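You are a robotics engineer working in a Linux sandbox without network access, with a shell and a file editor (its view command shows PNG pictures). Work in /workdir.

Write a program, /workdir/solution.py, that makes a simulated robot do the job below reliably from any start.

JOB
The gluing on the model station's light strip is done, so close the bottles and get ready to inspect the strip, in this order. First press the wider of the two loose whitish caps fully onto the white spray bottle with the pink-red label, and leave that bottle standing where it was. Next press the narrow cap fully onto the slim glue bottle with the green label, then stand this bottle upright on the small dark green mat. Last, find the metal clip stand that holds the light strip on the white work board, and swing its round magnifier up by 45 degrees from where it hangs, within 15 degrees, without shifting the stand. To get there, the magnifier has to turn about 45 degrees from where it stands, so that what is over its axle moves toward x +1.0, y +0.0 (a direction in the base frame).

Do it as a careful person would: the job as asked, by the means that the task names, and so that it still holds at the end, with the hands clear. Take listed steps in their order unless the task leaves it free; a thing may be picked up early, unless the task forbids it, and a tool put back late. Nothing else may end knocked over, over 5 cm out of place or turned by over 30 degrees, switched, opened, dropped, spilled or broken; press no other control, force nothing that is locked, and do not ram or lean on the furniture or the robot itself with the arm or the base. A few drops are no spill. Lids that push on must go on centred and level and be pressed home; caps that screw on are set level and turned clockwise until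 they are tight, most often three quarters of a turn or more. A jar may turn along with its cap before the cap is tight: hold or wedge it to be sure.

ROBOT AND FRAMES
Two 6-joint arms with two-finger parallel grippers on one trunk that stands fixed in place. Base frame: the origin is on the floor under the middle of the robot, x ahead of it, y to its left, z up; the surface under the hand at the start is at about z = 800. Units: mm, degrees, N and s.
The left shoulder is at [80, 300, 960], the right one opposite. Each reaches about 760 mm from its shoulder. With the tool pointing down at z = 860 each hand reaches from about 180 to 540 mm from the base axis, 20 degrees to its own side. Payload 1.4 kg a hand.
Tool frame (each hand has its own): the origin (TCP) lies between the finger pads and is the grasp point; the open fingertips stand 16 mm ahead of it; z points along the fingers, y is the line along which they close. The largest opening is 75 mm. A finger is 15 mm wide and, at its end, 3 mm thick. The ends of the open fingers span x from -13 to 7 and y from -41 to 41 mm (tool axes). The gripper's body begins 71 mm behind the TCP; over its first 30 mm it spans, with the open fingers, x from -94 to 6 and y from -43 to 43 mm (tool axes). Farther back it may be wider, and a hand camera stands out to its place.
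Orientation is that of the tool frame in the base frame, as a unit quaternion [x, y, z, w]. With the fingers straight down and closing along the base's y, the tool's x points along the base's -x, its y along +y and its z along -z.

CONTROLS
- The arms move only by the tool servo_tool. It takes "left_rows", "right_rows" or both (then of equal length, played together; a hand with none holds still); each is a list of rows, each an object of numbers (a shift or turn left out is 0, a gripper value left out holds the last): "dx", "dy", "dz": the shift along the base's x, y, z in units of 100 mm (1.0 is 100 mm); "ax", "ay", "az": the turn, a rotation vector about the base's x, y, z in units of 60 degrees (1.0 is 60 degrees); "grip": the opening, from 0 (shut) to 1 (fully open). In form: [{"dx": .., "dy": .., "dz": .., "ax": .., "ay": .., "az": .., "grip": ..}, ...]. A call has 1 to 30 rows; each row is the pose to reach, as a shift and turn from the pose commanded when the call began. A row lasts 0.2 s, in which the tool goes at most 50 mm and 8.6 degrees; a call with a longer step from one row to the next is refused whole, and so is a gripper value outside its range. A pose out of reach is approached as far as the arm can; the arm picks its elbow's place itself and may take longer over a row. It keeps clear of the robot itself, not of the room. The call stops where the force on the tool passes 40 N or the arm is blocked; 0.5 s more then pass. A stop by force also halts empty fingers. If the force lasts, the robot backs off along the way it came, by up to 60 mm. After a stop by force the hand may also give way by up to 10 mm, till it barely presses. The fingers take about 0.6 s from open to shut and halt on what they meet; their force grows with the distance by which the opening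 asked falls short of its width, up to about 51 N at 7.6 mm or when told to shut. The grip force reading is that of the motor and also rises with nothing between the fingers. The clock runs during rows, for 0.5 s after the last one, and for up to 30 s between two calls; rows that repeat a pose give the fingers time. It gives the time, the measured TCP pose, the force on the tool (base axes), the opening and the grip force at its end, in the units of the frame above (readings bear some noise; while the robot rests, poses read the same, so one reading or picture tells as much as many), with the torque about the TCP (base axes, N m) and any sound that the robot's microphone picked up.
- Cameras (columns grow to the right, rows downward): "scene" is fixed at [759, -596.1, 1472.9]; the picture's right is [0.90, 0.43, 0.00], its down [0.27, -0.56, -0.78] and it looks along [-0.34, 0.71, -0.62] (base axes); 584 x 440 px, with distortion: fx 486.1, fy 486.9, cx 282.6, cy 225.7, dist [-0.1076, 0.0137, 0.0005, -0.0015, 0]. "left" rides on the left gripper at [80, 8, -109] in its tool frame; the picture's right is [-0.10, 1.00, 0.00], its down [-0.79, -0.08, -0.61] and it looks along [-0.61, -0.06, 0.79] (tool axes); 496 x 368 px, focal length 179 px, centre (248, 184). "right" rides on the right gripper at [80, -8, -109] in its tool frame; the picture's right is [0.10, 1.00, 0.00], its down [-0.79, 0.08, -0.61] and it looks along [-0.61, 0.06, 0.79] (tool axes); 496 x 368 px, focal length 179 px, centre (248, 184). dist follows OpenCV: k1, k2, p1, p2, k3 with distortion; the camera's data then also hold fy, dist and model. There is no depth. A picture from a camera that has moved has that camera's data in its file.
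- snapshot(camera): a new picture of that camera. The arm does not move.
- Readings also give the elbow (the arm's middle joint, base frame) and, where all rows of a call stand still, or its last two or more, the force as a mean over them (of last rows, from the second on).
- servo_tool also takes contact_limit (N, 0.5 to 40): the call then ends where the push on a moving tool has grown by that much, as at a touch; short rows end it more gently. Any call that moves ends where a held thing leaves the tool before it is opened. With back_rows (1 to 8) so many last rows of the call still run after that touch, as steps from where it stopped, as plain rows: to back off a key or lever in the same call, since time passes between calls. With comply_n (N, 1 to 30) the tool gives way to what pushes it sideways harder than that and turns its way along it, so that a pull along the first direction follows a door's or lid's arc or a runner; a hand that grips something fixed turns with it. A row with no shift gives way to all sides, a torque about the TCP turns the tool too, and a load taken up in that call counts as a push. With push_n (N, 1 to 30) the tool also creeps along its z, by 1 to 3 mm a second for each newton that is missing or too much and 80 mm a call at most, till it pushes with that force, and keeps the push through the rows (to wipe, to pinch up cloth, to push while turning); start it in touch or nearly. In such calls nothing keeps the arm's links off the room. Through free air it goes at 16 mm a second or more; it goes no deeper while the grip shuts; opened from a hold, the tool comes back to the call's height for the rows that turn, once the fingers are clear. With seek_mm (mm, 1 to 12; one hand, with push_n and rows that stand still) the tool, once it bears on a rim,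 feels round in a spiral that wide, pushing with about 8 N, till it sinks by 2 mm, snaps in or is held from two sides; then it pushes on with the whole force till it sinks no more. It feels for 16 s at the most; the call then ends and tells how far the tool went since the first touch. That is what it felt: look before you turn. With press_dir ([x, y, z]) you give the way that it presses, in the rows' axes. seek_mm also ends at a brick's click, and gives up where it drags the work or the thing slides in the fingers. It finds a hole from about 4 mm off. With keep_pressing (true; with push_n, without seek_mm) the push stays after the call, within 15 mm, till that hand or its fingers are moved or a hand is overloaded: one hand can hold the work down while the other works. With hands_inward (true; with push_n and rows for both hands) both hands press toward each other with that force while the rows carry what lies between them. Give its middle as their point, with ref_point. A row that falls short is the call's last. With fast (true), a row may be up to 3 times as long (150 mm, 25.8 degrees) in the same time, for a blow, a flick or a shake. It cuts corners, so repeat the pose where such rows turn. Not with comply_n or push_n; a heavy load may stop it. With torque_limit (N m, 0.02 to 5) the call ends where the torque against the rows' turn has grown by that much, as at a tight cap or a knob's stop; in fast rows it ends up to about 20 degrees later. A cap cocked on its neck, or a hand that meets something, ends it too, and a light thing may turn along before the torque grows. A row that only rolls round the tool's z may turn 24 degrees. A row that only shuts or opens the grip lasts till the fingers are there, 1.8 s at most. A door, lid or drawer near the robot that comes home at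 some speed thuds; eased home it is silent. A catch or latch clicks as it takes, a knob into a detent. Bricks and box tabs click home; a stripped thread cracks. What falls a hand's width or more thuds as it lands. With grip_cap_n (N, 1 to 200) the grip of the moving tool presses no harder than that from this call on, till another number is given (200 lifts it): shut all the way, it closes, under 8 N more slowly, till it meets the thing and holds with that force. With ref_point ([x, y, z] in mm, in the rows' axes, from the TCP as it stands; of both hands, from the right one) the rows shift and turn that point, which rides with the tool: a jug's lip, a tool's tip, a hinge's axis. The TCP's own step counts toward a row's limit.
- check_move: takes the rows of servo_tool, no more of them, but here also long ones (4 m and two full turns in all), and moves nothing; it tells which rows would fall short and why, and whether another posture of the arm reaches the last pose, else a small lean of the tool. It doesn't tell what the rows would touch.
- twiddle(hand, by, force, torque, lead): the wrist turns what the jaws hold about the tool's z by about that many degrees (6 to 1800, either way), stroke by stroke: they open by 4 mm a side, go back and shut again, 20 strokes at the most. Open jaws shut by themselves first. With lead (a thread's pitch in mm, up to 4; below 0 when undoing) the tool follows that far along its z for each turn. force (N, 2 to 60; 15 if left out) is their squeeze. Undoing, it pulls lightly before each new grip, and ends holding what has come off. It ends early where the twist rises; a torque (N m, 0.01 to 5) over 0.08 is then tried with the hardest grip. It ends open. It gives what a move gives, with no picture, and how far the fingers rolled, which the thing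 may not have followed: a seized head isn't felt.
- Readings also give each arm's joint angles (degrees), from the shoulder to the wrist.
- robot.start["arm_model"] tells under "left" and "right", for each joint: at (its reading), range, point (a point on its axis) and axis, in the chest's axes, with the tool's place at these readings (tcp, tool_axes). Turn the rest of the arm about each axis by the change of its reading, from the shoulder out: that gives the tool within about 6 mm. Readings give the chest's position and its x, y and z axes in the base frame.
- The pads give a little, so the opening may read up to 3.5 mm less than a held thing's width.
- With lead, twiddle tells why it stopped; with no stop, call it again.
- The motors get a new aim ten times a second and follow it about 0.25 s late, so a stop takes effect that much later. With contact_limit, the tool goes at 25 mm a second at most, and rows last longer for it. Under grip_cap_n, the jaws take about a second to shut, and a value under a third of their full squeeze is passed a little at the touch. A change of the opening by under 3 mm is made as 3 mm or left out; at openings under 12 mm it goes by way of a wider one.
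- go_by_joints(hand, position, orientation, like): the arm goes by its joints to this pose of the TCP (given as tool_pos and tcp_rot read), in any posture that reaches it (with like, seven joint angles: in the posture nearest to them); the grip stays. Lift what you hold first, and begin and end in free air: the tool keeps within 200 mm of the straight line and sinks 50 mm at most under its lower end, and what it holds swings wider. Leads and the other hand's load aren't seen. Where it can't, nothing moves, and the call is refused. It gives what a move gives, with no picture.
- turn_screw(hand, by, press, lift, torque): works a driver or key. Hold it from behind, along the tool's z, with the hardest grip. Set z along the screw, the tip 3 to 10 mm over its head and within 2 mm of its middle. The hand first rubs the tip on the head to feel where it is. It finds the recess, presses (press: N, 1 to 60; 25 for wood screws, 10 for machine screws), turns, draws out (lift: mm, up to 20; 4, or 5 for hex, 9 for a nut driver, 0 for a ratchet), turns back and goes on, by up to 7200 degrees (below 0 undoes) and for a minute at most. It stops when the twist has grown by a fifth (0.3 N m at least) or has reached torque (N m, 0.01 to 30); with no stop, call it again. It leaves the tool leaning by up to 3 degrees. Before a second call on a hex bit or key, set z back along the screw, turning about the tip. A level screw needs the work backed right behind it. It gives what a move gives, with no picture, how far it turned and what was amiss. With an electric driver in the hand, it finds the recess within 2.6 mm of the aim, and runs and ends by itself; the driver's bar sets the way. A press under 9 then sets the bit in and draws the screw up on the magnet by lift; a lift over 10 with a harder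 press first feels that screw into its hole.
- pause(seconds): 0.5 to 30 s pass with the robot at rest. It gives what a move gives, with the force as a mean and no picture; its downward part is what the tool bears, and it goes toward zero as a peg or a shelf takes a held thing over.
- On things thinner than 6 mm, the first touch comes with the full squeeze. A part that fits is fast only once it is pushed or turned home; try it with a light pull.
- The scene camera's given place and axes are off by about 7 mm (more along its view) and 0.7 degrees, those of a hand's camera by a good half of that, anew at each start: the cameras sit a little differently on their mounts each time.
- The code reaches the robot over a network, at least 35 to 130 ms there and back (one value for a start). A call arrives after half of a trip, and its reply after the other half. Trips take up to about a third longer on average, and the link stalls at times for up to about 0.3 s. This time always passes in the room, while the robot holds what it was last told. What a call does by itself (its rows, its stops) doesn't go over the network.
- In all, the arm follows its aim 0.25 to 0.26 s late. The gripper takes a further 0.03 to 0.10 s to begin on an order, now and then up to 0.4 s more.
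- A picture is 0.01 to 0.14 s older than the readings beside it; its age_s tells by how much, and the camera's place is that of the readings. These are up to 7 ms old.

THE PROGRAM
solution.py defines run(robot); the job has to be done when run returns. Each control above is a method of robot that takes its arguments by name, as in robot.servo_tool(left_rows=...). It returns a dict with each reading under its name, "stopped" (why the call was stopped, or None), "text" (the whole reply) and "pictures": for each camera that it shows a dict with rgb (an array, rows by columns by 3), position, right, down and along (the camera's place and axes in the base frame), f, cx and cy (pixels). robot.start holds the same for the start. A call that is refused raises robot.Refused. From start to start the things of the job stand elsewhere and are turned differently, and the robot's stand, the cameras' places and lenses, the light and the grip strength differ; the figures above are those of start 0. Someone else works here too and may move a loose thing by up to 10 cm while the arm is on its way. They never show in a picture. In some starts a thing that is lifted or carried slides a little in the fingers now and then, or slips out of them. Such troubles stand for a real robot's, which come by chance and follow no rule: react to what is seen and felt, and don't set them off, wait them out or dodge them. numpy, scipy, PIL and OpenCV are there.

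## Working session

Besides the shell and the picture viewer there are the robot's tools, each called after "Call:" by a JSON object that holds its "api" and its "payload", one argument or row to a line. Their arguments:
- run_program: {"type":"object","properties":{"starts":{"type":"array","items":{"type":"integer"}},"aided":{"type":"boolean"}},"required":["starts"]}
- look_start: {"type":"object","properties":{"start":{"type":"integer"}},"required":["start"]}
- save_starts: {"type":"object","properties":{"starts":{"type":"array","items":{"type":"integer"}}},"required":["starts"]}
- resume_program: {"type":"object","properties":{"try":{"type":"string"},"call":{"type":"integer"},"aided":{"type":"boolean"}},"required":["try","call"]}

Start 0 reads:
time: 0.0
left_tool_pos: [396.5, 298.4, 885.1]
left_tcp_rot: [0.005, 1.0, 0.0, -0.001]
left_wrist_force: [-0.8, 0.1, 0.1]
left_torque: [0.03, 0.04, 0.02]
left_gripper_width: 75.0
left_finger_force: 0.0
left_joint angles: [0.3, 26.7, 0.0, 93.2, 60.1, 90.0, -0.4]
left_elbow: [199.0, 298.9, 1195.9]
right_tool_pos: [393.4, -303.0, 884.2]
right_tcp_rot: [0.0, 1.0, -0.004, -0.008]
right_wrist_force: [0.2, -0.1, -0.6]
right_torque: [-0.01, -0.01, 0.01]
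right_gripper_width: 75.0
right_finger_force: 0.1
right_joint angles: [-0.3, 26.8, 0.0, 93.4, 60.6, 90.5, -0.3]
right_elbow: [199.2, -300.9, 1195.9]
chest position: [-0.0, -0.2, 960.1]
chest axes: [[1.0, 0.0, 0.0], [0.0, 1.0, 0.0], [0.0, 0.0, 1.0]]
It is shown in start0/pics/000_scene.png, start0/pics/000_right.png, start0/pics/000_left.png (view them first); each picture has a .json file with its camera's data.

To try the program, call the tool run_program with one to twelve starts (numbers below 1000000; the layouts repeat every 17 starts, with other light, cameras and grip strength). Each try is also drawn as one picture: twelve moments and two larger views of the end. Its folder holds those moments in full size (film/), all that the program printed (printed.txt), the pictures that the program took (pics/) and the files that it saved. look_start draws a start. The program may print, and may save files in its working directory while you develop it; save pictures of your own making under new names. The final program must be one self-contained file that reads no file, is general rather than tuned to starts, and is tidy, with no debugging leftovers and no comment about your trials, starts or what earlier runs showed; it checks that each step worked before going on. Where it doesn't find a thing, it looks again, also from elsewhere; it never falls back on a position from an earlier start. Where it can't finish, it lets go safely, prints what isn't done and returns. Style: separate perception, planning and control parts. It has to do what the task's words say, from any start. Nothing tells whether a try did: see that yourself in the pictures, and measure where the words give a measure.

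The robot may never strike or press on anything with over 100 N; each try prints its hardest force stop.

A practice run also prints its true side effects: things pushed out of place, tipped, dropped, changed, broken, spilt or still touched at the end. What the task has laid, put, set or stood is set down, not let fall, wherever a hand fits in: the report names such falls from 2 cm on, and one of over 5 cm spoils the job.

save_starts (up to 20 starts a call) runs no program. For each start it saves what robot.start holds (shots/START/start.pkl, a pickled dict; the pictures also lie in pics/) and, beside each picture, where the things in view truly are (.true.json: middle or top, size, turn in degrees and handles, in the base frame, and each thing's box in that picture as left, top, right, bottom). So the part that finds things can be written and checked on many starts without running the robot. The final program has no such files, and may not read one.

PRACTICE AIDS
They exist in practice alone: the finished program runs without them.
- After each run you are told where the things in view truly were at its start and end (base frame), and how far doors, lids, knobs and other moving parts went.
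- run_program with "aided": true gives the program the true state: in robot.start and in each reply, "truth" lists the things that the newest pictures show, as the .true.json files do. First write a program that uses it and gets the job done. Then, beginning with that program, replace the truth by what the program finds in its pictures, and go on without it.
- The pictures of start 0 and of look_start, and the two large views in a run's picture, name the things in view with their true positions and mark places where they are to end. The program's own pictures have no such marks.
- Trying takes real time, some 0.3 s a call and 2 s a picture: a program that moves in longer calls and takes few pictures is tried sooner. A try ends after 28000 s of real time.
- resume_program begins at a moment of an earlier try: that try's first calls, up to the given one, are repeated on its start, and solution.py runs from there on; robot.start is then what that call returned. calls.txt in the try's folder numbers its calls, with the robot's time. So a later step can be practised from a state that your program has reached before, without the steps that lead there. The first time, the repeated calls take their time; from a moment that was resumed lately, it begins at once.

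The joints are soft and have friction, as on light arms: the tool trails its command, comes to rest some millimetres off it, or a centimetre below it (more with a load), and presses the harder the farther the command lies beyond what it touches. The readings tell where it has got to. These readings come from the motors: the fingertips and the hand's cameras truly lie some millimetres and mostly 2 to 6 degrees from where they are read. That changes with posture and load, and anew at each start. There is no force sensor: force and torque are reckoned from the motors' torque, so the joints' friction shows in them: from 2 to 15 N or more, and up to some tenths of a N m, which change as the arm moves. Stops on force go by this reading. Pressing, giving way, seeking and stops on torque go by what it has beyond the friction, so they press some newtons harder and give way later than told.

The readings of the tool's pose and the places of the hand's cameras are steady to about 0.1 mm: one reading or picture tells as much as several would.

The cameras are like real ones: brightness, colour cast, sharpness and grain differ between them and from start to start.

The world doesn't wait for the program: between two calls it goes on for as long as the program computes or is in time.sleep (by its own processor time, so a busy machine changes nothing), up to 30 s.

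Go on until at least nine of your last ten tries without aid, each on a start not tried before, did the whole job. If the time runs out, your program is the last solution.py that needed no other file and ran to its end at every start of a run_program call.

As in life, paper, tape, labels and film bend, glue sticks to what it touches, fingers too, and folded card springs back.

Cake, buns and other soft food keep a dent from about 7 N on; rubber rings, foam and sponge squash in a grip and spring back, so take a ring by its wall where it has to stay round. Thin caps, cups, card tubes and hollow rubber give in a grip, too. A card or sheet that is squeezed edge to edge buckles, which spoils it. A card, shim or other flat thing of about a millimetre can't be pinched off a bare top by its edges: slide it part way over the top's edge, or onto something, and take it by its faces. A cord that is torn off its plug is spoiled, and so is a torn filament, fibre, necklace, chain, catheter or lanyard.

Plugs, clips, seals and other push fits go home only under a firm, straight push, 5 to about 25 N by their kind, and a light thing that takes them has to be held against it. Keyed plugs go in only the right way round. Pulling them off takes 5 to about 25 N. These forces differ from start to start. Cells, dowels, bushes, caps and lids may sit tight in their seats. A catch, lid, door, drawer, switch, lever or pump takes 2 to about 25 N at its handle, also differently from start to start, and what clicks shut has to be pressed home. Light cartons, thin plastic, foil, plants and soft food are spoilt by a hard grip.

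```bash
cd /workdir && ls -laR . | head -50 && cat start0/pics/*.json && nproc && free -g && python3 -c "import cv2, scipy, numpy; print(cv2.__version__, scipy.__version__, numpy.__version__)"; python3 --version
```

```text
.:
total 16
drwxr-xr-x  4 agent agent 4096 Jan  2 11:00 .
drwxr-xr-x 22 root  root  4096 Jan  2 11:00 ..
drwxr-xr-x  2 agent agent 4096 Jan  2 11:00 pics
drwxr-xr-x  3 agent agent 4096 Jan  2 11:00 start0

./pics:
total 8
drwxr-xr-x 2 agent agent 4096 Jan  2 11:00 .
drwxr-xr-x 4 agent agent 4096 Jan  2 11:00 ..

./start0:
total 12
drwxr-xr-x 3 agent agent 4096 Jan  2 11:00 .
drwxr-xr-x 4 agent agent 4096 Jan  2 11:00 ..
drwxr-xr-x 2 agent agent 4096 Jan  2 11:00 pics

./start0/pics:
total 936
drwxr-xr-x 2 agent agent   4096 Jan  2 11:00 .
drwxr-xr-x 3 agent agent   4096 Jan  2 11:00 ..
-rw-r--r-- 1 agent agent    196 Jan  1  1970 000_left.json
-rw-r--r-- 1 agent agent 256768 Jan  1  1970 000_left.png
-rw-r--r-- 1 agent agent    194 Jan  1  1970 000_right.json
-rw-r--r-- 1 agent agent 243975 Jan  1  1970 000_right.png
-rw-r--r-- 1 agent agent    275 Jan  1  1970 000_scene.json
-rw-r--r-- 1 agent agent 433353 Jan  1  1970 000_scene.png
{"position": [317.1, 307.1, 994.8], "right": [0.1081, 0.9942, 0.0006], "down": [0.7855, -0.0857, 0.6128], "along": [0.6093, -0.0658, -0.7902], "f": 179.2, "cx": 248.0, "cy": 184.0, "age_s": 0.037}{"position": [313.4, -308.7, 995.1], "right": [-0.0987, 0.995, -0.0067], "down": [0.7948, 0.0828, 0.6013], "along": [0.5988, 0.054, -0.799], "f": 179.2, "cx": 248.0, "cy": 184.0, "age_s": 0.018}{"position": [759.0, -596.1, 1472.9], "right": [0.9012, 0.4333, 0.0], "down": [0.2688, -0.5591, -0.7843], "along": [-0.3399, 0.7068, -0.6204], "f": 486.1, "cx": 282.6, "cy": 225.7, "fy": 486.9, "dist": [-0.1076, 0.0137, 0.0005, -0.0015, 0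], "model": "radial", "age_s": 0.034}2
               total        used        free      shared  buff/cache   available
Mem:               3           0           3           0           0           3
Swap:              0           0           0
4.12.0 1.16.1 2.3.5
Python 3.13.15
```

View /workdir/start0/pics/000_scene.png

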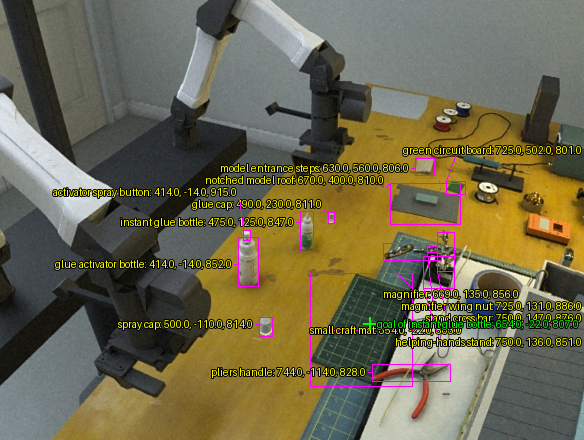

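View /workdir/start0/pics/000_right.png

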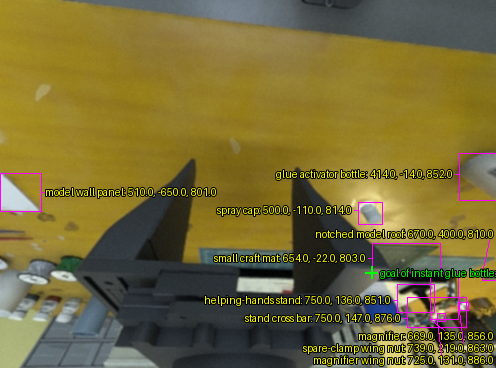

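View /workdir/start0/pics/000_left.png

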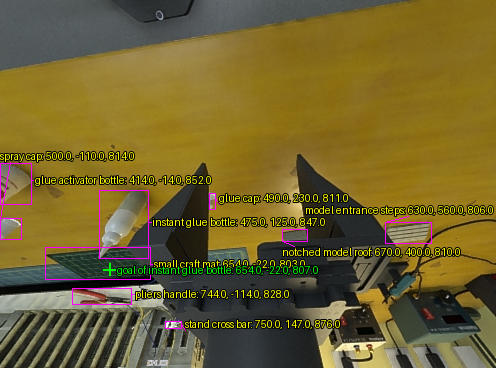

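Call:
{"api": "save_starts", "payload": {
  "starts": [0,1,2,3,4,5,6,7,8,9,10,11,12,13,14,15,16]
}}

```text
shots/0: start.pkl, pics/000_scene.true.json, pics/000_right.true.json, pics/000_left.true.json
shots/1: start.pkl, pics/000_scene.true.json, pics/000_right.true.json, pics/000_left.true.json
shots/2: start.pkl, pics/000_scene.true.json, pics/000_right.true.json, pics/000_left.true.json
shots/3: start.pkl, pics/000_scene.true.json, pics/000_right.true.json, pics/000_left.true.json
shots/4: start.pkl, pics/000_scene.true.json, pics/000_right.true.json, pics/000_left.true.json
shots/5: start.pkl, pics/000_scene.true.json, pics/000_right.true.json, pics/000_left.true.json
shots/6: start.pkl, pics/000_scene.true.json, pics/000_right.true.json, pics/000_left.true.json
shots/7: start.pkl, pics/000_scene.true.json, pics/000_right.true.json, pics/000_left.true.json
shots/8: start.pkl, pics/000_scene.true.json, pics/000_right.true.json, pics/000_left.true.json
shots/9: start.pkl, pics/000_scene.true.json, pics/000_right.true.json, pics/000_left.true.json
shots/10: start.pkl, pics/000_scene.true.json, pics/000_right.true.json, pics/000_left.true.json
shots/11: start.pkl, pics/000_scene.true.json, pics/000_right.true.json, pics/000_left.true.json
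shots/12: start.pkl, pics/000_scene.true.json, pics/000_right.true.json, pics/000_left.true.json
shots/13: start.pkl, pics/000_scene.true.json, pics/000_right.true.json, pics/000_left.true.json
shots/14: start.pkl, pics/000_scene.true.json, pics/000_right.true.json, pics/000_left.true.json
shots/15: start.pkl, pics/000_scene.true.json, pics/000_right.true.json, pics/000_left.true.json
shots/16: start.pkl, pics/000_scene.true.json, pics/000_right.true.json, pics/000_left.true.json
```

```bash
cd /workdir && ls shots/0 shots/0/pics && cat shots/0/pics/000_scene.true.json && python3 -c "
import pickle
d=pickle.load(open('shots/0/start.pkl','rb'))
for k,v in d.items():
    if k=='pictures':
        for c,p in v.items():
            print(c,{a:(b.shape if hasattr(b,'shape') else b) for a,b in p.items()})
    else: print(k,repr(v))
"
```

```text
shots/0:
pics
start.pkl

shots/0/pics:
000_left.json
000_left.png
000_left.true.json
000_right.json
000_right.png
000_right.true.json
000_scene.json
000_scene.png
000_scene.true.json
{"time_s": 0.0, "things": [{"name": "glue activator bottle", "centre": [414.0, -14.0, 852.0], "size": [36.0, 36.0, 104.0], "yaw": -167.0, "tilt": 0, "foot_top_z": [800.0, 904.0], "box": [238, 237, 258, 286]}, {"name": "instant glue bottle", "centre": [475.0, 125.0, 847.0], "size": [26.0, 26.0, 95.0], "yaw": 54.0, "tilt": 0, "foot_top_z": [800.0, 895.0], "box": [300, 211, 313, 251]}, {"name": "small craft mat", "centre": [654.0, -22.0, 803.0], "size": [230.0, 114.0, 2.0], "yaw": -90.0, "tilt": 0, "foot_top_z": [802.0, 804.0], "box": [310, 273, 412, 386]}, {"name": "magnifier", "centre": [669.0, 135.0, 856.0], "handles": [[702.0, 134.0, 871.0]], "moves": "turns", "axis": [0.04, 1.0, 0.0], "pivot": [738.0, 132.0, 881.0], "now": -0.2, "shut_open": [-5.0, 95.0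], "box": [383, 243, 441, 260]}, {"name": "glue cap", "centre": [490.0, 230.0, 811.0], "size": [12.0, 11.0, 23.0], "yaw": -90.0, "tilt": 0, "foot_top_z": [800.0, 823.0], "box": [328, 212, 334, 223]}, {"name": "spray cap", "centre": [500.0, -110.0, 814.0], "size": [22.0, 22.0, 28.0], "yaw": -90.0, "tilt": 0, "foot_top_z": [800.0, 828.0], "box": [259, 317, 272, 336]}, {"name": "activator spray button", "centre": [414.0, -14.0, 915.0], "moves": "slides", "axis": [0.0, 0.0, -1.0], "now": -0.0, "shut_open": [0.0, 5.0], "box": [243, 230, 250, 240]}, {"name": "notched model roof", "centre": [670.0, 400.0, 810.0], "size": [116.0, 155.0, 21.0], "yaw": -84.0, "tilt": 0, "foot_top_z": [800.0, 821.0], "box": [390, 183, 460, 224]}, {"name": "spare-clamp wing nut", "centre": [739.0, 219.0, 863.0], "handles": [[739.0, 221.0, 865.0]], "moves": "turns", "axis": [0.15, -0.63, -0.76], "pivot": [740.0, 217.0, 860.0], "now": -0.0, "shut_open": [-180.0, 90.0]}, {"name": "model entrance steps", "centre": [630.0, 560.0, 806.0], "size": [70.0, 40.0, 12.0], "yaw": -86.0, "tilt": 0, "foot_top_z": [800.0, 812.0], "box": [415, 158, 434, 175]}, {"name": "magnifier wing nut", "centre": [725.0, 131.0, 886.0], "handles": [[725.0, 130.0, 889.0]], "moves": "turns", "axis": [0.25, 0.26, -0.93], "pivot": [726.0, 132.0, 883.0], "now": 0.0, "shut_open": [-180.0, 90.0], "box": [427, 246, 437, 252]}, {"name": "model wall panel", "centre": [510.0, -650.0, 801.0], "size": [110.0, 70.0, 2.0], "yaw": -90.0, "tilt": 0, "foot_top_z": [800.0, 802.0]}, {"name": "stand cross bar", "centre": [750.0, 147.0, 876.0], "handles": [[745.0, 180.0, 866.0]], "moves": "turns", "axis": [0.0, 0.0, 1.0], "pivot": [740.0, 136.0, 873.0], "now": -0.0, "shut_open": [-60.0, 60.0], "box": [437, 232, 454, 271]}, {"name": "helping-hands stand",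 "centre": [750.0, 136.0, 851.0], "size": [52.0, 49.0, 54.0], "yaw": -91.0, "tilt": 0, "foot_top_z": [824.0, 878.0], "box": [423, 256, 454, 288]}, {"name": "green circuit board", "centre": [725.0, 502.0, 801.0], "size": [50.0, 34.0, 2.0], "yaw": -98.0, "tilt": 0, "foot_top_z": [800.0, 802.0], "box": [446, 181, 465, 194]}, {"name": "pliers handle", "centre": [744.0, -114.0, 828.0], "moves": "turns", "axis": [0.0, 0.0, -1.0], "pivot": [775.0, -99.0, 824.0], "now": 34.0, "shut_open": [0.0, 50.0], "box": [372, 364, 450, 381]}]}stopped None
text 'time: 0.0\nleft_tool_pos: [396.5, 298.4, 885.1]\nleft_tcp_rot: [0.005, 1.0, 0.0, -0.001]\nleft_wrist_force: [-0.8, 0.1, 0.1]\nleft_torque: [0.03, 0.04, 0.02]\nleft_gripper_width: 75.0\nleft_finger_force: 0.0\nleft_joint angles: [0.3, 26.7, 0.0, 93.2, 60.1, 90.0, -0.4]\nleft_elbow: [199.0, 298.9, 1195.9]\nright_tool_pos: [393.4, -303.0, 884.2]\nright_tcp_rot: [0.0, 1.0, -0.004, -0.008]\nright_wrist_force: [0.2, -0.1, -0.6]\nright_torque: [-0.01, -0.01, 0.01]\nright_gripper_width: 75.0\nright_finger_force: 0.1\nright_joint angles: [-0.3, 26.8, 0.0, 93.4, 60.6, 90.5, -0.3]\nright_elbow: [199.2, -300.9, 1195.9]\nchest position: [-0.0, -0.2, 960.1]\nchest axes: [[1.0, 0.0, 0.0], [0.0, 1.0, 0.0], [0.0, 0.0, 1.0]]'
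time 0.0
left_tool_pos [396.5, 298.4, 885.1]
left_tcp_rot [0.005, 1.0, 0.0, -0.001]
left_wrist_force [-0.8, 0.1, 0.1]
left_torque [0.03, 0.04, 0.02]
left_gripper_width 75.0
left_finger_force 0.0
left_joint angles [0.3, 26.7, 0.0, 93.2, 60.1, 90.0, -0.4]
left_elbow [199.0, 298.9, 1195.9]
right_tool_pos [393.4, -303.0, 884.2]
right_tcp_rot [0.0, 1.0, -0.004, -0.008]
right_wrist_force [0.2, -0.1, -0.6]
right_torque [-0.01, -0.01, 0.01]
right_gripper_width 75.0
right_finger_force 0.1
right_joint angles [-0.3, 26.8, 0.0, 93.4, 60.6, 90.5, -0.3]
right_elbow [199.2, -300.9, 1195.9]
chest position [-0.0, -0.2, 960.1]
chest axes [[1.0, 0.0, 0.0], [0.0, 1.0, 0.0], [0.0, 0.0, 1.0]]
scene {'position': (3,), 'right': (3,), 'down': (3,), 'along': (3,), 'f': 486.1, 'cx': 282.6, 'cy': 225.7, 'fy': 486.9, 'dist': (5,), 'model': 'radial', 'age_s': 0.034, 'rgb': (440, 584, 3)}
right {'position': (3,), 'right': (3,), 'down': (3,), 'along': (3,), 'f': 179.2, 'cx': 248.0, 'cy': 184.0, 'age_s': 0.018, 'rgb': (368, 496, 3)}
left {'position': (3,), 'right': (3,), 'down': (3,), 'along': (3,), 'f': 179.2, 'cx': 248.0, 'cy': 184.0, 'age_s': 0.037, 'rgb': (368, 496, 3)}
arm_model {'left': {'at': [0.3, 26.71, 0.0, 93.21, 60.12, 90.01, -0.35], 'range': [[-148.0, 173.0], [-88.0, 118.0], [0.0, 0.0], [2.0, 175.0], [-88.0, 88.0], [2.0, 178.0], [-118.0, 118.0]], 'point': [[60.0, 300.0, -40.9], [80.0, 299.9, 0.0], [80.0, 299.9, 0.0], [198.7, 299.3, 235.8], [440.9, 298.0, 165.6], [480.4, 297.8, 91.6], [440.8, 298.0, 56.3]], 'axis': [[0.0, 0.0, -1.0], [0.0052, 1.0, 0.0], [0.0, 0.0, 0.0], [0.0052, 1.0, 0.0], [0.0052, 1.0, 0.0], [1.0, -0.0052, -0.0009], [0.0009, -0.0002, 1.0]], 'slides': [False, False, False, False, False, False, False], 'tcp': [396.7, 298.5, -74.7], 'tool_axes': [[-0.9999, 0.0113, 0.0009], [0.0113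, 0.9999, 0.0001], [-0.0009, 0.0002, -1.0]]}, 'right': {'at': [-0.25, 26.84, 0.0, 93.45, 60.57, 90.48, -0.29], 'range': [[-148.0, 173.0], [-88.0, 118.0], [0.0, 0.0], [2.0, 175.0], [-88.0, 88.0], [2.0, 178.0], [-118.0, 118.0]], 'point': [[60.0, -300.0, -40.9], [80.0, -300.1, 0.0], [80.0, -300.1, 0.0], [199.2, -300.6, 235.6], [441.0, -301.7, 163.8], [479.4, -301.9, 89.2], [439.4, -302.0, 54.5]], 'axis': [[0.0, 0.0, 1.0], [0.0044, 1.0, 0.0], [0.0, 0.0, 0.0], [0.0044, 1.0, 0.0], [0.0044, 1.0, 0.0], [-0.9999, 0.0044, 0.015], [-0.015, -0.0083, -0.9999]], 'slides': [False, False, False, False, False, False, False], 'tcp': [393.4, -303.1, -75.8], 'tool_axes': [[-0.9999, -0.0006, 0.015], [-0.0007, 1.0, -0.0083], [-0.015, -0.0083, -0.9999]]}}
```

```bash
cd /workdir && mkdir -p tools view && cat > tools/summ.py <<'E'
import json,glob,sys,pickle
names=["glue activator bottle","instant glue bottle","spray cap","glue cap","small craft mat","helping-hands stand","magnifier"]
for s in sorted(int(x.split('/')[1]) for x in glob.glob('shots/*')):
    T={}
    for c in ['scene','left','right']:
        for t in json.load(open(f'shots/{s}/pics/000_{c}.true.json'))['things']:
            T.setdefault(t['name'],t)
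    d=pickle.load(open(f'shots/{s}/start.pkl','rb'))
    print('---',s,d['pictures']['scene']['position'],d['pictures']['scene']['along'],d['pictures']['scene']['f'],d['pictures']['left']['f'],d['pictures']['right']['f'],d['chest position'],d['left_tool_pos'],d['right_tool_pos'])
    for n in names:
        t=T.get(n)
        if not t: print('  ',n,'MISSING');continue
        print('  ',n,{k:v for k,v in t.items() if k not in('name','moves','shut_open','tilt')})
E
python3 tools/summ.py
```

```text
--- 0 [ 759.  -596.1 1472.9] [-0.3399  0.7068 -0.6204] 486.1 179.2 179.2 [-0.0, -0.2, 960.1] [396.5, 298.4, 885.1] [393.4, -303.0, 884.2]
   glue activator bottle {'centre': [414.0, -14.0, 852.0], 'size': [36.0, 36.0, 104.0], 'yaw': -167.0, 'foot_top_z': [800.0, 904.0], 'box': [238, 237, 258, 286]}
   instant glue bottle {'centre': [475.0, 125.0, 847.0], 'size': [26.0, 26.0, 95.0], 'yaw': 54.0, 'foot_top_z': [800.0, 895.0], 'box': [300, 211, 313, 251]}
   spray cap {'centre': [500.0, -110.0, 814.0], 'size': [22.0, 22.0, 28.0], 'yaw': -90.0, 'foot_top_z': [800.0, 828.0], 'box': [259, 317, 272, 336]}
   glue cap {'centre': [490.0, 230.0, 811.0], 'size': [12.0, 11.0, 23.0], 'yaw': -90.0, 'foot_top_z': [800.0, 823.0], 'box': [328, 212, 334, 223]}
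   small craft mat {'centre': [654.0, -22.0, 803.0], 'size': [230.0, 114.0, 2.0], 'yaw': -90.0, 'foot_top_z': [802.0, 804.0], 'box': [310, 273, 412, 386]}
   helping-hands stand {'centre': [750.0, 136.0, 851.0], 'size': [52.0, 49.0, 54.0], 'yaw': -91.0, 'foot_top_z': [824.0, 878.0], 'box': [423, 256, 454, 288]}
   magnifier {'centre': [669.0, 135.0, 856.0], 'handles': [[702.0, 134.0, 871.0]], 'axis': [0.04, 1.0, 0.0], 'pivot': [738.0, 132.0, 881.0], 'now': -0.2, 'box': [383, 243, 441, 260]}
--- 1 [1015.5 -128.5 1520.5] [-0.6679  0.24   -0.7044] 453.0 179.2 179.2 [0.2, -0.0, 960.1] [396.9, 300.9, 885.3] [399.7, -303.1, 884.7]
   glue activator bottle {'centre': [381.0, -11.0, 852.0], 'size': [36.0, 36.0, 104.0], 'yaw': -163.0, 'foot_top_z': [800.0, 904.0], 'box': [225, 217, 245, 260]}
   instant glue bottle {'centre': [495.0, 239.0, 847.0], 'size': [26.0, 26.0, 95.0], 'yaw': -89.0, 'foot_top_z': [800.0, 895.0], 'box': [360, 229, 376, 266]}
   spray cap {'centre': [450.0, -110.0, 814.0], 'size': [22.0, 22.0, 28.0], 'yaw': -90.0, 'foot_top_z': [800.0, 828.0], 'box': [192, 279, 204, 295]}
   glue cap {'centre': [440.0, 230.0, 811.0], 'size': [12.0, 11.0, 23.0], 'yaw': -90.0, 'foot_top_z': [800.0, 823.0], 'box': [348, 236, 354, 247]}
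   small craft mat {'centre': [604.0, -22.0, 803.0], 'size': [230.0, 114.0, 2.0], 'yaw': -90.0, 'foot_top_z': [802.0, 804.0], 'box': [195, 299, 334, 382]}
   helping-hands stand {'centre': [700.0, 136.0, 851.0], 'size': [52.0, 49.0, 54.0], 'yaw': -91.0, 'foot_top_z': [824.0, 878.0], 'box': [349, 328, 388, 369]}
   magnifier {'centre': [619.0, 135.0, 856.0], 'handles': [[652.0, 134.0, 871.0]], 'axis': [0.04, 1.0, 0.0], 'pivot': [688.0, 132.0, 881.0], 'now': -0.2, 'box': [332, 298, 371, 333]}
--- 2 [ 927.2 -390.1 1479.6] [-0.6188  0.4219 -0.6626] 432.6 179.2 179.2 [-0.1, -0.0, 960.0] [397.3, 301.0, 884.5] [396.4, -299.2, 884.1]
   glue activator bottle {'centre': [342.0, -36.0, 852.0], 'size': [36.0, 36.0, 104.0], 'yaw': -69.0, 'foot_top_z': [800.0, 904.0], 'box': [257, 211, 274, 254]}
   instant glue bottle {'centre': [426.0, 149.0, 847.0], 'size': [26.0, 26.0, 95.0], 'yaw': 145.0, 'foot_top_z': [800.0, 895.0], 'box': [349, 204, 364, 240]}
   spray cap {'centre': [400.0, -210.0, 814.0], 'size': [22.0, 22.0, 28.0], 'yaw': -90.0, 'foot_top_z': [800.0, 828.0], 'box': [202, 290, 214, 307]}
   glue cap {'centre': [390.0, 130.0, 811.0], 'size': [12.0, 11.0, 23.0], 'yaw': -90.0, 'foot_top_z': [800.0, 823.0], 'box': [336, 222, 341, 233]}
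   small craft mat {'centre': [554.0, -122.0, 803.0], 'size': [230.0, 114.0, 2.0], 'yaw': -90.0, 'foot_top_z': [802.0, 804.0], 'box': [220, 286, 357, 388]}
   helping-hands stand MISSING
   magnifier {'centre': [569.0, 35.0, 856.0], 'handles': [[602.0, 34.0, 871.0]], 'axis': [0.04, 1.0, 0.0], 'pivot': [638.0, 32.0, 881.0], 'now': -0.2, 'box': [346, 277, 393, 302]}
--- 3 [ 784.9  481.  1620.2] [-0.3547 -0.5979 -0.7188] 550.7 179.2 179.2 [-0.2, -0.1, 959.9] [393.4, 300.0, 892.9] [397.4, -300.1, 883.9]
   glue activator bottle {'centre': [384.0, -147.0, 852.0], 'size': [36.0, 36.0, 104.0], 'yaw': -154.0, 'foot_top_z': [800.0, 904.0], 'box': [283, 213, 302, 259]}
   instant glue bottle {'centre': [574.0, 111.0, 847.0], 'size': [26.0, 26.0, 95.0], 'yaw': 36.0, 'foot_top_z': [800.0, 895.0], 'box': [267, 369, 284, 407]}
   spray cap {'centre': [500.0, -210.0, 814.0], 'size': [22.0, 22.0, 28.0], 'yaw': -90.0, 'foot_top_z': [800.0, 828.0], 'box': [220, 242, 232, 259]}
   glue cap {'centre': [490.0, 130.0, 811.0], 'size': [12.0, 11.0, 23.0], 'yaw': -90.0, 'foot_top_z': [800.0, 823.0], 'box': [322, 375, 329, 388]}
   small craft mat {'centre': [654.0, -122.0, 803.0], 'size': [230.0, 114.0, 2.0], 'yaw': -90.0, 'foot_top_z': [802.0, 804.0], 'box': [121, 263, 229, 380]}
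   helping-hands stand MISSING
   magnifier {'centre': [669.0, 35.0, 856.0], 'handles': [[702.0, 34.0, 871.0]], 'axis': [0.04, 1.0, 0.0], 'pivot': [738.0, 32.0, 881.0], 'now': -0.2, 'box': [150, 352, 216, 392]}
--- 4 [1179.5  523.5 1796. ] [-0.5688 -0.4799 -0.668 ] 550.7 179.2 179.2 [-0.1, -0.0, 960.1] [398.2, 303.3, 886.1] [393.9, -299.5, 884.7]
   glue activator bottle {'centre': [385.0, -43.0, 852.0], 'size': [36.0, 36.0, 104.0], 'yaw': -61.0, 'foot_top_z': [800.0, 904.0], 'box': [307, 230, 323, 267]}
   instant glue bottle {'centre': [512.0, 81.0, 847.0], 'size': [26.0, 26.0, 95.0], 'yaw': 51.0, 'foot_top_z': [800.0, 895.0], 'box': [318, 290, 331, 321]}
   spray cap {'centre': [500.0, -210.0, 814.0], 'size': [22.0, 22.0, 28.0], 'yaw': -90.0, 'foot_top_z': [800.0, 828.0], 'box': [231, 247, 239, 260]}
   glue cap {'centre': [490.0, 130.0, 811.0], 'size': [12.0, 11.0, 23.0], 'yaw': -90.0, 'foot_top_z': [800.0, 823.0], 'box': [344, 314, 350, 325]}
   small craft mat {'centre': [654.0, -122.0, 803.0], 'size': [230.0, 114.0, 2.0], 'yaw': -90.0, 'foot_top_z': [802.0, 804.0], 'box': [168, 272, 270, 347]}
   helping-hands stand MISSING
   magnifier {'centre': [669.0, 35.0, 856.0], 'handles': [[702.0, 34.0, 871.0]], 'axis': [0.04, 1.0, 0.0], 'pivot': [738.0, 32.0, 881.0], 'now': -0.2, 'box': [235, 320, 274, 351]}
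--- 5 [ 996.6 -257.3 1497.6] [-0.6381  0.3341 -0.6937] 448.3 179.2 179.2 [0.1, -0.0, 960.2] [396.7, 302.9, 885.5] [397.5, -303.6, 884.6]
   glue activator bottle {'centre': [385.0, 63.0, 852.0], 'size': [36.0, 36.0, 104.0], 'yaw': -121.0, 'foot_top_z': [800.0, 904.0], 'box': [272, 199, 289, 242]}
   instant glue bottle {'centre': [451.0, 4.0, 847.0], 'size': [26.0, 26.0, 95.0], 'yaw': -77.0, 'foot_top_z': [800.0, 895.0], 'box': [262, 234, 276, 271]}
   spray cap {'centre': [450.0, -160.0, 814.0], 'size': [22.0, 22.0, 28.0], 'yaw': -90.0, 'foot_top_z': [800.0, 828.0], 'box': [187, 284, 200, 300]}
   glue cap {'centre': [440.0, 180.0, 811.0], 'size': [12.0, 11.0, 23.0], 'yaw': -90.0, 'foot_top_z': [800.0, 823.0], 'box': [336, 227, 342, 238]}
   small craft mat {'centre': [604.0, -72.0, 803.0], 'size': [230.0, 114.0, 2.0], 'yaw': -90.0, 'foot_top_z': [802.0, 804.0], 'box': [198, 291, 340, 384]}
   helping-hands stand MISSING
   magnifier {'centre': [619.0, 85.0, 856.0], 'handles': [[652.0, 84.0, 871.0]], 'axis': [0.04, 1.0, 0.0], 'pivot': [688.0, 82.0, 881.0], 'now': -0.2, 'box': [333, 287, 377, 318]}
--- 6 [ 476.4  518.6 1666.3] [-0.0642 -0.6129 -0.7875] 550.7 179.2 179.2 [-0.0, -0.1, 959.9] [396.0, 299.5, 886.1] [397.2, -299.6, 884.2]
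   glue activator bottle {'centre': [380.0, -148.0, 852.0], 'size': [36.0, 36.0, 104.0], 'yaw': -65.0, 'foot_top_z': [800.0, 904.0], 'box': [287, 191, 306, 235]}
   instant glue bottle {'centre': [519.0, 170.0, 847.0], 'size': [26.0, 26.0, 95.0], 'yaw': -138.0, 'foot_top_z': [800.0, 895.0], 'box': [221, 362, 240, 381]}
   spray cap {'centre': [450.0, -210.0, 814.0], 'size': [22.0, 22.0, 28.0], 'yaw': -90.0, 'foot_top_z': [800.0, 828.0], 'box': [254, 195, 264, 211]}
   glue cap {'centre': [440.0, 130.0, 811.0], 'size': [12.0, 11.0, 23.0], 'yaw': -90.0, 'foot_top_z': [800.0, 823.0]}
   small craft mat {'centre': [604.0, -122.0, 803.0], 'size': [230.0, 114.0, 2.0], 'yaw': -90.0, 'foot_top_z': [802.0, 804.0], 'box': [150, 198, 213, 298]}
   helping-hands stand MISSING
   magnifier {'centre': [619.0, 35.0, 856.0], 'handles': [[652.0, 34.0, 871.0]], 'axis': [0.04, 1.0, 0.0], 'pivot': [688.0, 32.0, 881.0], 'now': -0.2, 'box': [121, 284, 186, 321]}
--- 7 [ 646.  -684.8 1919.8] [-0.1548  0.5904 -0.7922] 550.7 179.2 179.2 [-0.0, -0.2, 960.0] [393.8, 299.5, 890.5] [398.0, -299.2, 884.6]
   glue activator bottle {'centre': [506.0, 77.0, 852.0], 'size': [36.0, 36.0, 104.0], 'yaw': 122.0, 'foot_top_z': [800.0, 904.0], 'box': [293, 224, 309, 256]}
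   instant glue bottle {'centre': [443.0, 177.0, 847.0], 'size': [26.0, 26.0, 95.0], 'yaw': -102.0, 'foot_top_z': [800.0, 895.0], 'box': [281, 191, 291, 219]}
   spray cap {'centre': [500.0, -110.0, 814.0], 'size': [22.0, 22.0, 28.0], 'yaw': -90.0, 'foot_top_z': [800.0, 828.0], 'box': [275, 307, 284, 320]}
   glue cap {'centre': [490.0, 230.0, 811.0], 'size': [12.0, 11.0, 23.0], 'yaw': -90.0, 'foot_top_z': [800.0, 823.0], 'box': [305, 197, 311, 205]}
   small craft mat {'centre': [654.0, -22.0, 803.0], 'size': [230.0, 114.0, 2.0], 'yaw': -90.0, 'foot_top_z': [802.0, 804.0], 'box': [318, 253, 384, 348]}
   helping-hands stand {'centre': [750.0, 136.0, 851.0], 'size': [52.0, 49.0, 54.0], 'yaw': -91.0, 'foot_top_z': [824.0, 878.0], 'box': [393, 235, 415, 257]}
   magnifier {'centre': [669.0, 135.0, 856.0], 'handles': [[702.0, 134.0, 871.0]], 'axis': [0.04, 1.0, 0.0], 'pivot': [738.0, 132.0, 881.0], 'now': -0.2, 'box': [360, 226, 405, 241]}
--- 8 [ 871.6 -182.  1605.2] [-0.5766  0.262  -0.7739] 406.7 179.2 179.2 [-0.1, 0.1, 959.9] [393.2, 300.3, 890.4] [396.4, -302.2, 883.9]
   glue activator bottle {'centre': [312.0, -140.0, 852.0], 'size': [36.0, 36.0, 104.0], 'yaw': 66.0, 'foot_top_z': [800.0, 904.0], 'box': [193, 236, 213, 271]}
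   instant glue bottle {'centre': [300.0, 123.0, 847.0], 'size': [26.0, 26.0, 95.0], 'yaw': 168.0, 'foot_top_z': [800.0, 895.0], 'box': [298, 200, 310, 229]}
   spray cap {'centre': [400.0, -160.0, 814.0], 'size': [22.0, 22.0, 28.0], 'yaw': -90.0, 'foot_top_z': [800.0, 828.0], 'box': [203, 289, 214, 303]}
   glue cap {'centre': [390.0, 180.0, 811.0], 'size': [12.0, 11.0, 23.0], 'yaw': -90.0, 'foot_top_z': [800.0, 823.0], 'box': [337, 237, 343, 246]}
   small craft mat {'centre': [554.0, -72.0, 803.0], 'size': [230.0, 114.0, 2.0], 'yaw': -90.0, 'foot_top_z': [802.0, 804.0], 'box': [211, 299, 335, 385]}
   helping-hands stand MISSING
   magnifier {'centre': [569.0, 85.0, 856.0], 'handles': [[602.0, 84.0, 871.0]], 'axis': [0.04, 1.0, 0.0], 'pivot': [638.0, 82.0, 881.0], 'now': -0.2, 'box': [330, 301, 367, 335]}
--- 9 [ 754.7 -462.4 1578.1] [-0.3853  0.5387 -0.7493] 427.4 179.2 179.2 [-0.2, -0.2, 960.0] [397.4, 301.0, 884.5] [396.8, -302.8, 884.0]
   glue activator bottle {'centre': [370.0, -41.0, 852.0], 'size': [36.0, 36.0, 104.0], 'yaw': 45.0, 'foot_top_z': [800.0, 904.0], 'box': [238, 233, 257, 272]}
   instant glue bottle {'centre': [396.0, 194.0, 847.0], 'size': [26.0, 26.0, 95.0], 'yaw': 10.0, 'foot_top_z': [800.0, 895.0], 'box': [310, 180, 323, 213]}
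   spray cap {'centre': [450.0, -160.0, 814.0], 'size': [22.0, 22.0, 28.0], 'yaw': -90.0, 'foot_top_z': [800.0, 828.0], 'box': [238, 313, 249, 329]}
   glue cap {'centre': [440.0, 180.0, 811.0], 'size': [12.0, 11.0, 23.0], 'yaw': -90.0, 'foot_top_z': [800.0, 823.0], 'box': [326, 213, 331, 222]}
   small craft mat {'centre': [604.0, -72.0, 803.0], 'size': [230.0, 114.0, 2.0], 'yaw': -90.0, 'foot_top_z': [802.0, 804.0], 'box': [273, 279, 383, 394]}
   helping-hands stand MISSING
   magnifier {'centre': [619.0, 85.0, 856.0], 'handles': [[652.0, 84.0, 871.0]], 'axis': [0.04, 1.0, 0.0], 'pivot': [688.0, 82.0, 881.0], 'now': -0.2, 'box': [363, 262, 414, 281]}
--- 10 [ 802.  -279.7 1621.7] [-0.4961  0.3482 -0.7954] 406.6 179.2 179.2 [-0.1, 0.1, 960.0] [396.9, 302.3, 884.5] [397.1, -300.9, 884.2]
   glue activator bottle {'centre': [416.0, 60.0, 852.0], 'size': [36.0, 36.0, 104.0], 'yaw': 5.0, 'foot_top_z': [800.0, 904.0], 'box': [298, 243, 316, 277]}
   instant glue bottle {'centre': [344.0, 225.0, 847.0], 'size': [26.0, 26.0, 95.0], 'yaw': -177.0, 'foot_top_z': [800.0, 895.0], 'box': [335, 195, 348, 223]}
   spray cap {'centre': [400.0, -160.0, 814.0], 'size': [22.0, 22.0, 28.0], 'yaw': -90.0, 'foot_top_z': [800.0, 828.0], 'box': [216, 306, 227, 319]}
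   glue cap {'centre': [390.0, 180.0, 811.0], 'size': [12.0, 11.0, 23.0], 'yaw': -90.0, 'foot_top_z': [800.0, 823.0], 'box': [336, 233, 341, 242]}
   small craft mat {'centre': [554.0, -72.0, 803.0], 'size': [230.0, 114.0, 2.0], 'yaw': -90.0, 'foot_top_z': [802.0, 804.0], 'box': [234, 299, 356, 398]}
   helping-hands stand {'centre': [650.0, 86.0, 851.0], 'size': [52.0, 49.0, 54.0], 'yaw': -91.0, 'foot_top_z': [824.0, 878.0], 'box': [368, 321, 402, 353]}
   magnifier {'centre': [569.0, 85.0, 856.0], 'handles': [[602.0, 84.0, 871.0]], 'axis': [0.04, 1.0, 0.0], 'pivot': [638.0, 82.0, 881.0], 'now': -0.2, 'box': [345, 297, 388, 326]}
--- 11 [ 592.4  453.  1673.7] [-0.2015 -0.519  -0.8307] 550.7 179.2 179.2 [0.0, -0.0, 959.7] [396.6, 297.5, 885.6] [398.5, -300.4, 884.4]
   glue activator bottle {'centre': [413.0, -62.0, 852.0], 'size': [36.0, 36.0, 104.0], 'yaw': -150.0, 'foot_top_z': [800.0, 904.0], 'box': [261, 208, 282, 252]}
   instant glue bottle {'centre': [430.0, 89.0, 847.0], 'size': [26.0, 26.0, 95.0], 'yaw': -10.0, 'foot_top_z': [800.0, 895.0], 'box': [285, 292, 302, 325]}
   spray cap {'centre': [500.0, -160.0, 814.0], 'size': [22.0, 22.0, 28.0], 'yaw': -90.0, 'foot_top_z': [800.0, 828.0], 'box': [204, 205, 216, 222]}
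   glue cap {'centre': [490.0, 180.0, 811.0], 'size': [12.0, 11.0, 23.0], 'yaw': -90.0, 'foot_top_z': [800.0, 823.0], 'box': [275, 372, 283, 384]}
   small craft mat {'centre': [654.0, -72.0, 803.0], 'size': [230.0, 114.0, 2.0], 'yaw': -90.0, 'foot_top_z': [802.0, 804.0], 'box': [97, 220, 190, 349]}
   helping-hands stand {'centre': [750.0, 86.0, 851.0], 'size': [52.0, 49.0, 54.0], 'yaw': -91.0, 'foot_top_z': [824.0, 878.0], 'box': [82, 360, 119, 396]}
   magnifier {'centre': [669.0, 85.0, 856.0], 'handles': [[702.0, 84.0, 871.0]], 'axis': [0.04, 1.0, 0.0], 'pivot': [738.0, 82.0, 881.0], 'now': -0.2, 'box': [94, 330, 167, 371]}
--- 12 [1012.   158.8 1445.8] [-0.8014 -0.1272 -0.5845] 519.4 179.2 179.2 [0.0, 0.0, 960.0] [398.0, 302.0, 887.5] [394.7, -299.3, 885.4]
   glue activator bottle {'centre': [452.0, -108.0, 852.0], 'size': [36.0, 36.0, 104.0], 'yaw': -90.0, 'foot_top_z': [800.0, 904.0], 'box': [170, 289, 197, 347]}
   instant glue bottle {'centre': [328.0, 183.0, 847.0], 'size': [26.0, 26.0, 95.0], 'yaw': -126.0, 'foot_top_z': [800.0, 895.0], 'box': [358, 266, 375, 311]}
   spray cap {'centre': [400.0, -110.0, 814.0], 'size': [22.0, 22.0, 28.0], 'yaw': -90.0, 'foot_top_z': [800.0, 828.0], 'box': [192, 303, 201, 321]}
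   glue cap {'centre': [390.0, 230.0, 811.0], 'size': [12.0, 11.0, 23.0], 'yaw': -90.0, 'foot_top_z': [800.0, 823.0], 'box': [388, 324, 396, 338]}
   small craft mat {'centre': [554.0, -22.0, 803.0], 'size': [230.0, 114.0, 2.0], 'yaw': -90.0, 'foot_top_z': [802.0, 804.0], 'box': [136, 355, 302, 432]}
   helping-hands stand {'centre': [650.0, 136.0, 851.0], 'size': [52.0, 49.0, 54.0], 'yaw': -91.0, 'foot_top_z': [824.0, 878.0], 'box': [296, 429, 341, 465]}
   magnifier {'centre': [569.0, 135.0, 856.0], 'handles': [[602.0, 134.0, 871.0]], 'axis': [0.04, 1.0, 0.0], 'pivot': [638.0, 132.0, 881.0], 'now': -0.2, 'box': [306, 377, 345, 432]}
--- 13 [ 837.9 -519.1 1451.6] [-0.4813  0.6343 -0.605 ] 453.3 179.2 179.2 [0.0, -0.2, 959.9] [397.8, 301.5, 885.4] [397.1, -301.4, 884.4]
   glue activator bottle {'centre': [392.0, 65.0, 852.0], 'size': [36.0, 36.0, 104.0], 'yaw': 84.0, 'foot_top_z': [800.0, 904.0], 'box': [272, 221, 289, 266]}
   instant glue bottle {'centre': [451.0, 268.0, 847.0], 'size': [26.0, 26.0, 95.0], 'yaw': -167.0, 'foot_top_z': [800.0, 895.0], 'box': [345, 191, 359, 228]}
   spray cap {'centre': [450.0, -110.0, 814.0], 'size': [22.0, 22.0, 28.0], 'yaw': -90.0, 'foot_top_z': [800.0, 828.0], 'box': [243, 311, 254, 328]}
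   glue cap {'centre': [440.0, 230.0, 811.0], 'size': [12.0, 11.0, 23.0], 'yaw': -90.0, 'foot_top_z': [800.0, 823.0], 'box': [336, 222, 342, 233]}
   small craft mat {'centre': [604.0, -22.0, 803.0], 'size': [230.0, 114.0, 2.0], 'yaw': -90.0, 'foot_top_z': [802.0, 804.0], 'box': [282, 282, 399, 390]}
   helping-hands stand {'centre': [700.0, 136.0, 851.0], 'size': [52.0, 49.0, 54.0], 'yaw': -91.0, 'foot_top_z': [824.0, 878.0], 'box': [412, 274, 446, 307]}
   magnifier {'centre': [619.0, 135.0, 856.0], 'handles': [[652.0, 134.0, 871.0]], 'axis': [0.04, 1.0, 0.0], 'pivot': [688.0, 132.0, 881.0], 'now': -0.2, 'box': [376, 259, 431, 275]}
--- 14 [ 787.4  371.  1655.2] [-0.4364 -0.4478 -0.7804] 550.7 179.2 179.2 [-0.1, 0.2, 959.9] [396.1, 303.2, 885.8] [393.6, -300.3, 883.9]
   glue activator bottle {'centre': [481.0, -115.0, 852.0], 'size': [36.0, 36.0, 104.0], 'yaw': -121.0, 'foot_top_z': [800.0, 904.0], 'box': [201, 243, 225, 288]}
   instant glue bottle {'centre': [396.0, 95.0, 847.0], 'size': [26.0, 26.0, 95.0], 'yaw': 147.0, 'foot_top_z': [800.0, 895.0], 'box': [322, 295, 340, 330]}
   spray cap {'centre': [450.0, -210.0, 814.0], 'size': [22.0, 22.0, 28.0], 'yaw': -90.0, 'foot_top_z': [800.0, 828.0], 'box': [191, 230, 202, 247]}
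   glue cap {'centre': [440.0, 130.0, 811.0], 'size': [12.0, 11.0, 23.0], 'yaw': -90.0, 'foot_top_z': [800.0, 823.0], 'box': [323, 344, 331, 356]}
   small craft mat {'centre': [604.0, -122.0, 803.0], 'size': [230.0, 114.0, 2.0], 'yaw': -90.0, 'foot_top_z': [802.0, 804.0], 'box': [99, 261, 227, 383]}
   helping-hands stand MISSING
   magnifier {'centre': [619.0, 35.0, 856.0], 'handles': [[652.0, 34.0, 871.0]], 'axis': [0.04, 1.0, 0.0], 'pivot': [688.0, 32.0, 881.0], 'now': -0.2, 'box': [163, 349, 223, 396]}
--- 15 [ 756.3  354.  1679.6] [-0.3566 -0.4165 -0.8363] 495.2 179.2 179.2 [-0.0, -0.1, 959.9] [397.1, 300.9, 885.4] [397.8, -299.8, 884.4]
   glue activator bottle {'centre': [403.0, -72.0, 852.0], 'size': [36.0, 36.0, 104.0], 'yaw': 143.0, 'foot_top_z': [800.0, 904.0], 'box': [263, 211, 281, 250]}
   instant glue bottle {'centre': [483.0, 129.0, 847.0], 'size': [26.0, 26.0, 95.0], 'yaw': -21.0, 'foot_top_z': [800.0, 895.0], 'box': [303, 314, 319, 342]}
   spray cap {'centre': [500.0, -160.0, 814.0], 'size': [22.0, 22.0, 28.0], 'yaw': -90.0, 'foot_top_z': [800.0, 828.0], 'box': [204, 232, 215, 246]}
   glue cap {'centre': [490.0, 180.0, 811.0], 'size': [12.0, 11.0, 23.0], 'yaw': -90.0, 'foot_top_z': [800.0, 823.0], 'box': [323, 351, 331, 361]}
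   small craft mat {'centre': [654.0, -72.0, 803.0], 'size': [230.0, 114.0, 2.0], 'yaw': -90.0, 'foot_top_z': [802.0, 804.0], 'box': [116, 259, 234, 380]}
   helping-hands stand {'centre': [750.0, 86.0, 851.0], 'size': [52.0, 49.0, 54.0], 'yaw': -91.0, 'foot_top_z': [824.0, 878.0], 'box': [156, 395, 197, 431]}
   magnifier {'centre': [669.0, 85.0, 856.0], 'handles': [[702.0, 84.0, 871.0]], 'axis': [0.04, 1.0, 0.0], 'pivot': [738.0, 82.0, 881.0], 'now': -0.2, 'box': [172, 354, 229, 399]}
--- 16 [ 705.6  597.5 1534. ] [-0.3068 -0.6835 -0.6624] 550.7 179.2 179.2 [0.1, -0.0, 960.0] [397.5, 301.0, 884.9] [396.9, -299.6, 884.4]
   glue activator bottle {'centre': [477.0, -102.0, 852.0], 'size': [36.0, 36.0, 104.0], 'yaw': 152.0, 'foot_top_z': [800.0, 904.0], 'box': [232, 213, 254, 264]}
   instant glue bottle {'centre': [527.0, 192.0, 847.0], 'size': [26.0, 26.0, 95.0], 'yaw': 13.0, 'foot_top_z': [800.0, 895.0], 'box': [274, 358, 292, 403]}
   spray cap {'centre': [500.0, -210.0, 814.0], 'size': [22.0, 22.0, 28.0], 'yaw': -90.0, 'foot_top_z': [800.0, 828.0], 'box': [208, 214, 219, 231]}
   glue cap {'centre': [490.0, 130.0, 811.0], 'size': [12.0, 11.0, 23.0], 'yaw': -90.0, 'foot_top_z': [800.0, 823.0], 'box': [285, 345, 293, 359]}
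   small craft mat {'centre': [654.0, -122.0, 803.0], 'size': [230.0, 114.0, 2.0], 'yaw': -90.0, 'foot_top_z': [802.0, 804.0], 'box': [106, 231, 198, 337]}
   helping-hands stand MISSING
   magnifier {'centre': [669.0, 35.0, 856.0], 'handles': [[702.0, 34.0, 871.0]], 'axis': [0.04, 1.0, 0.0], 'pivot': [738.0, 32.0, 881.0], 'now': -0.2, 'box': [105, 306, 176, 346]}
```

```bash
cd /workdir && python3 -c "
from PIL import Image
import numpy as np
for k,ss in enumerate([range(0,6),range(6,12),range(12,17)]):
    W=Image.new('RGB',(584*3,440*2))
    for i,s in enumerate(ss):
        W.paste(Image.open(f'shots/{s}/pics/000_scene.png'),((i%3)*584,(i//3)*440))
    W.save(f'view/scenes{k}.png')
"
```

```text
(no output)
```

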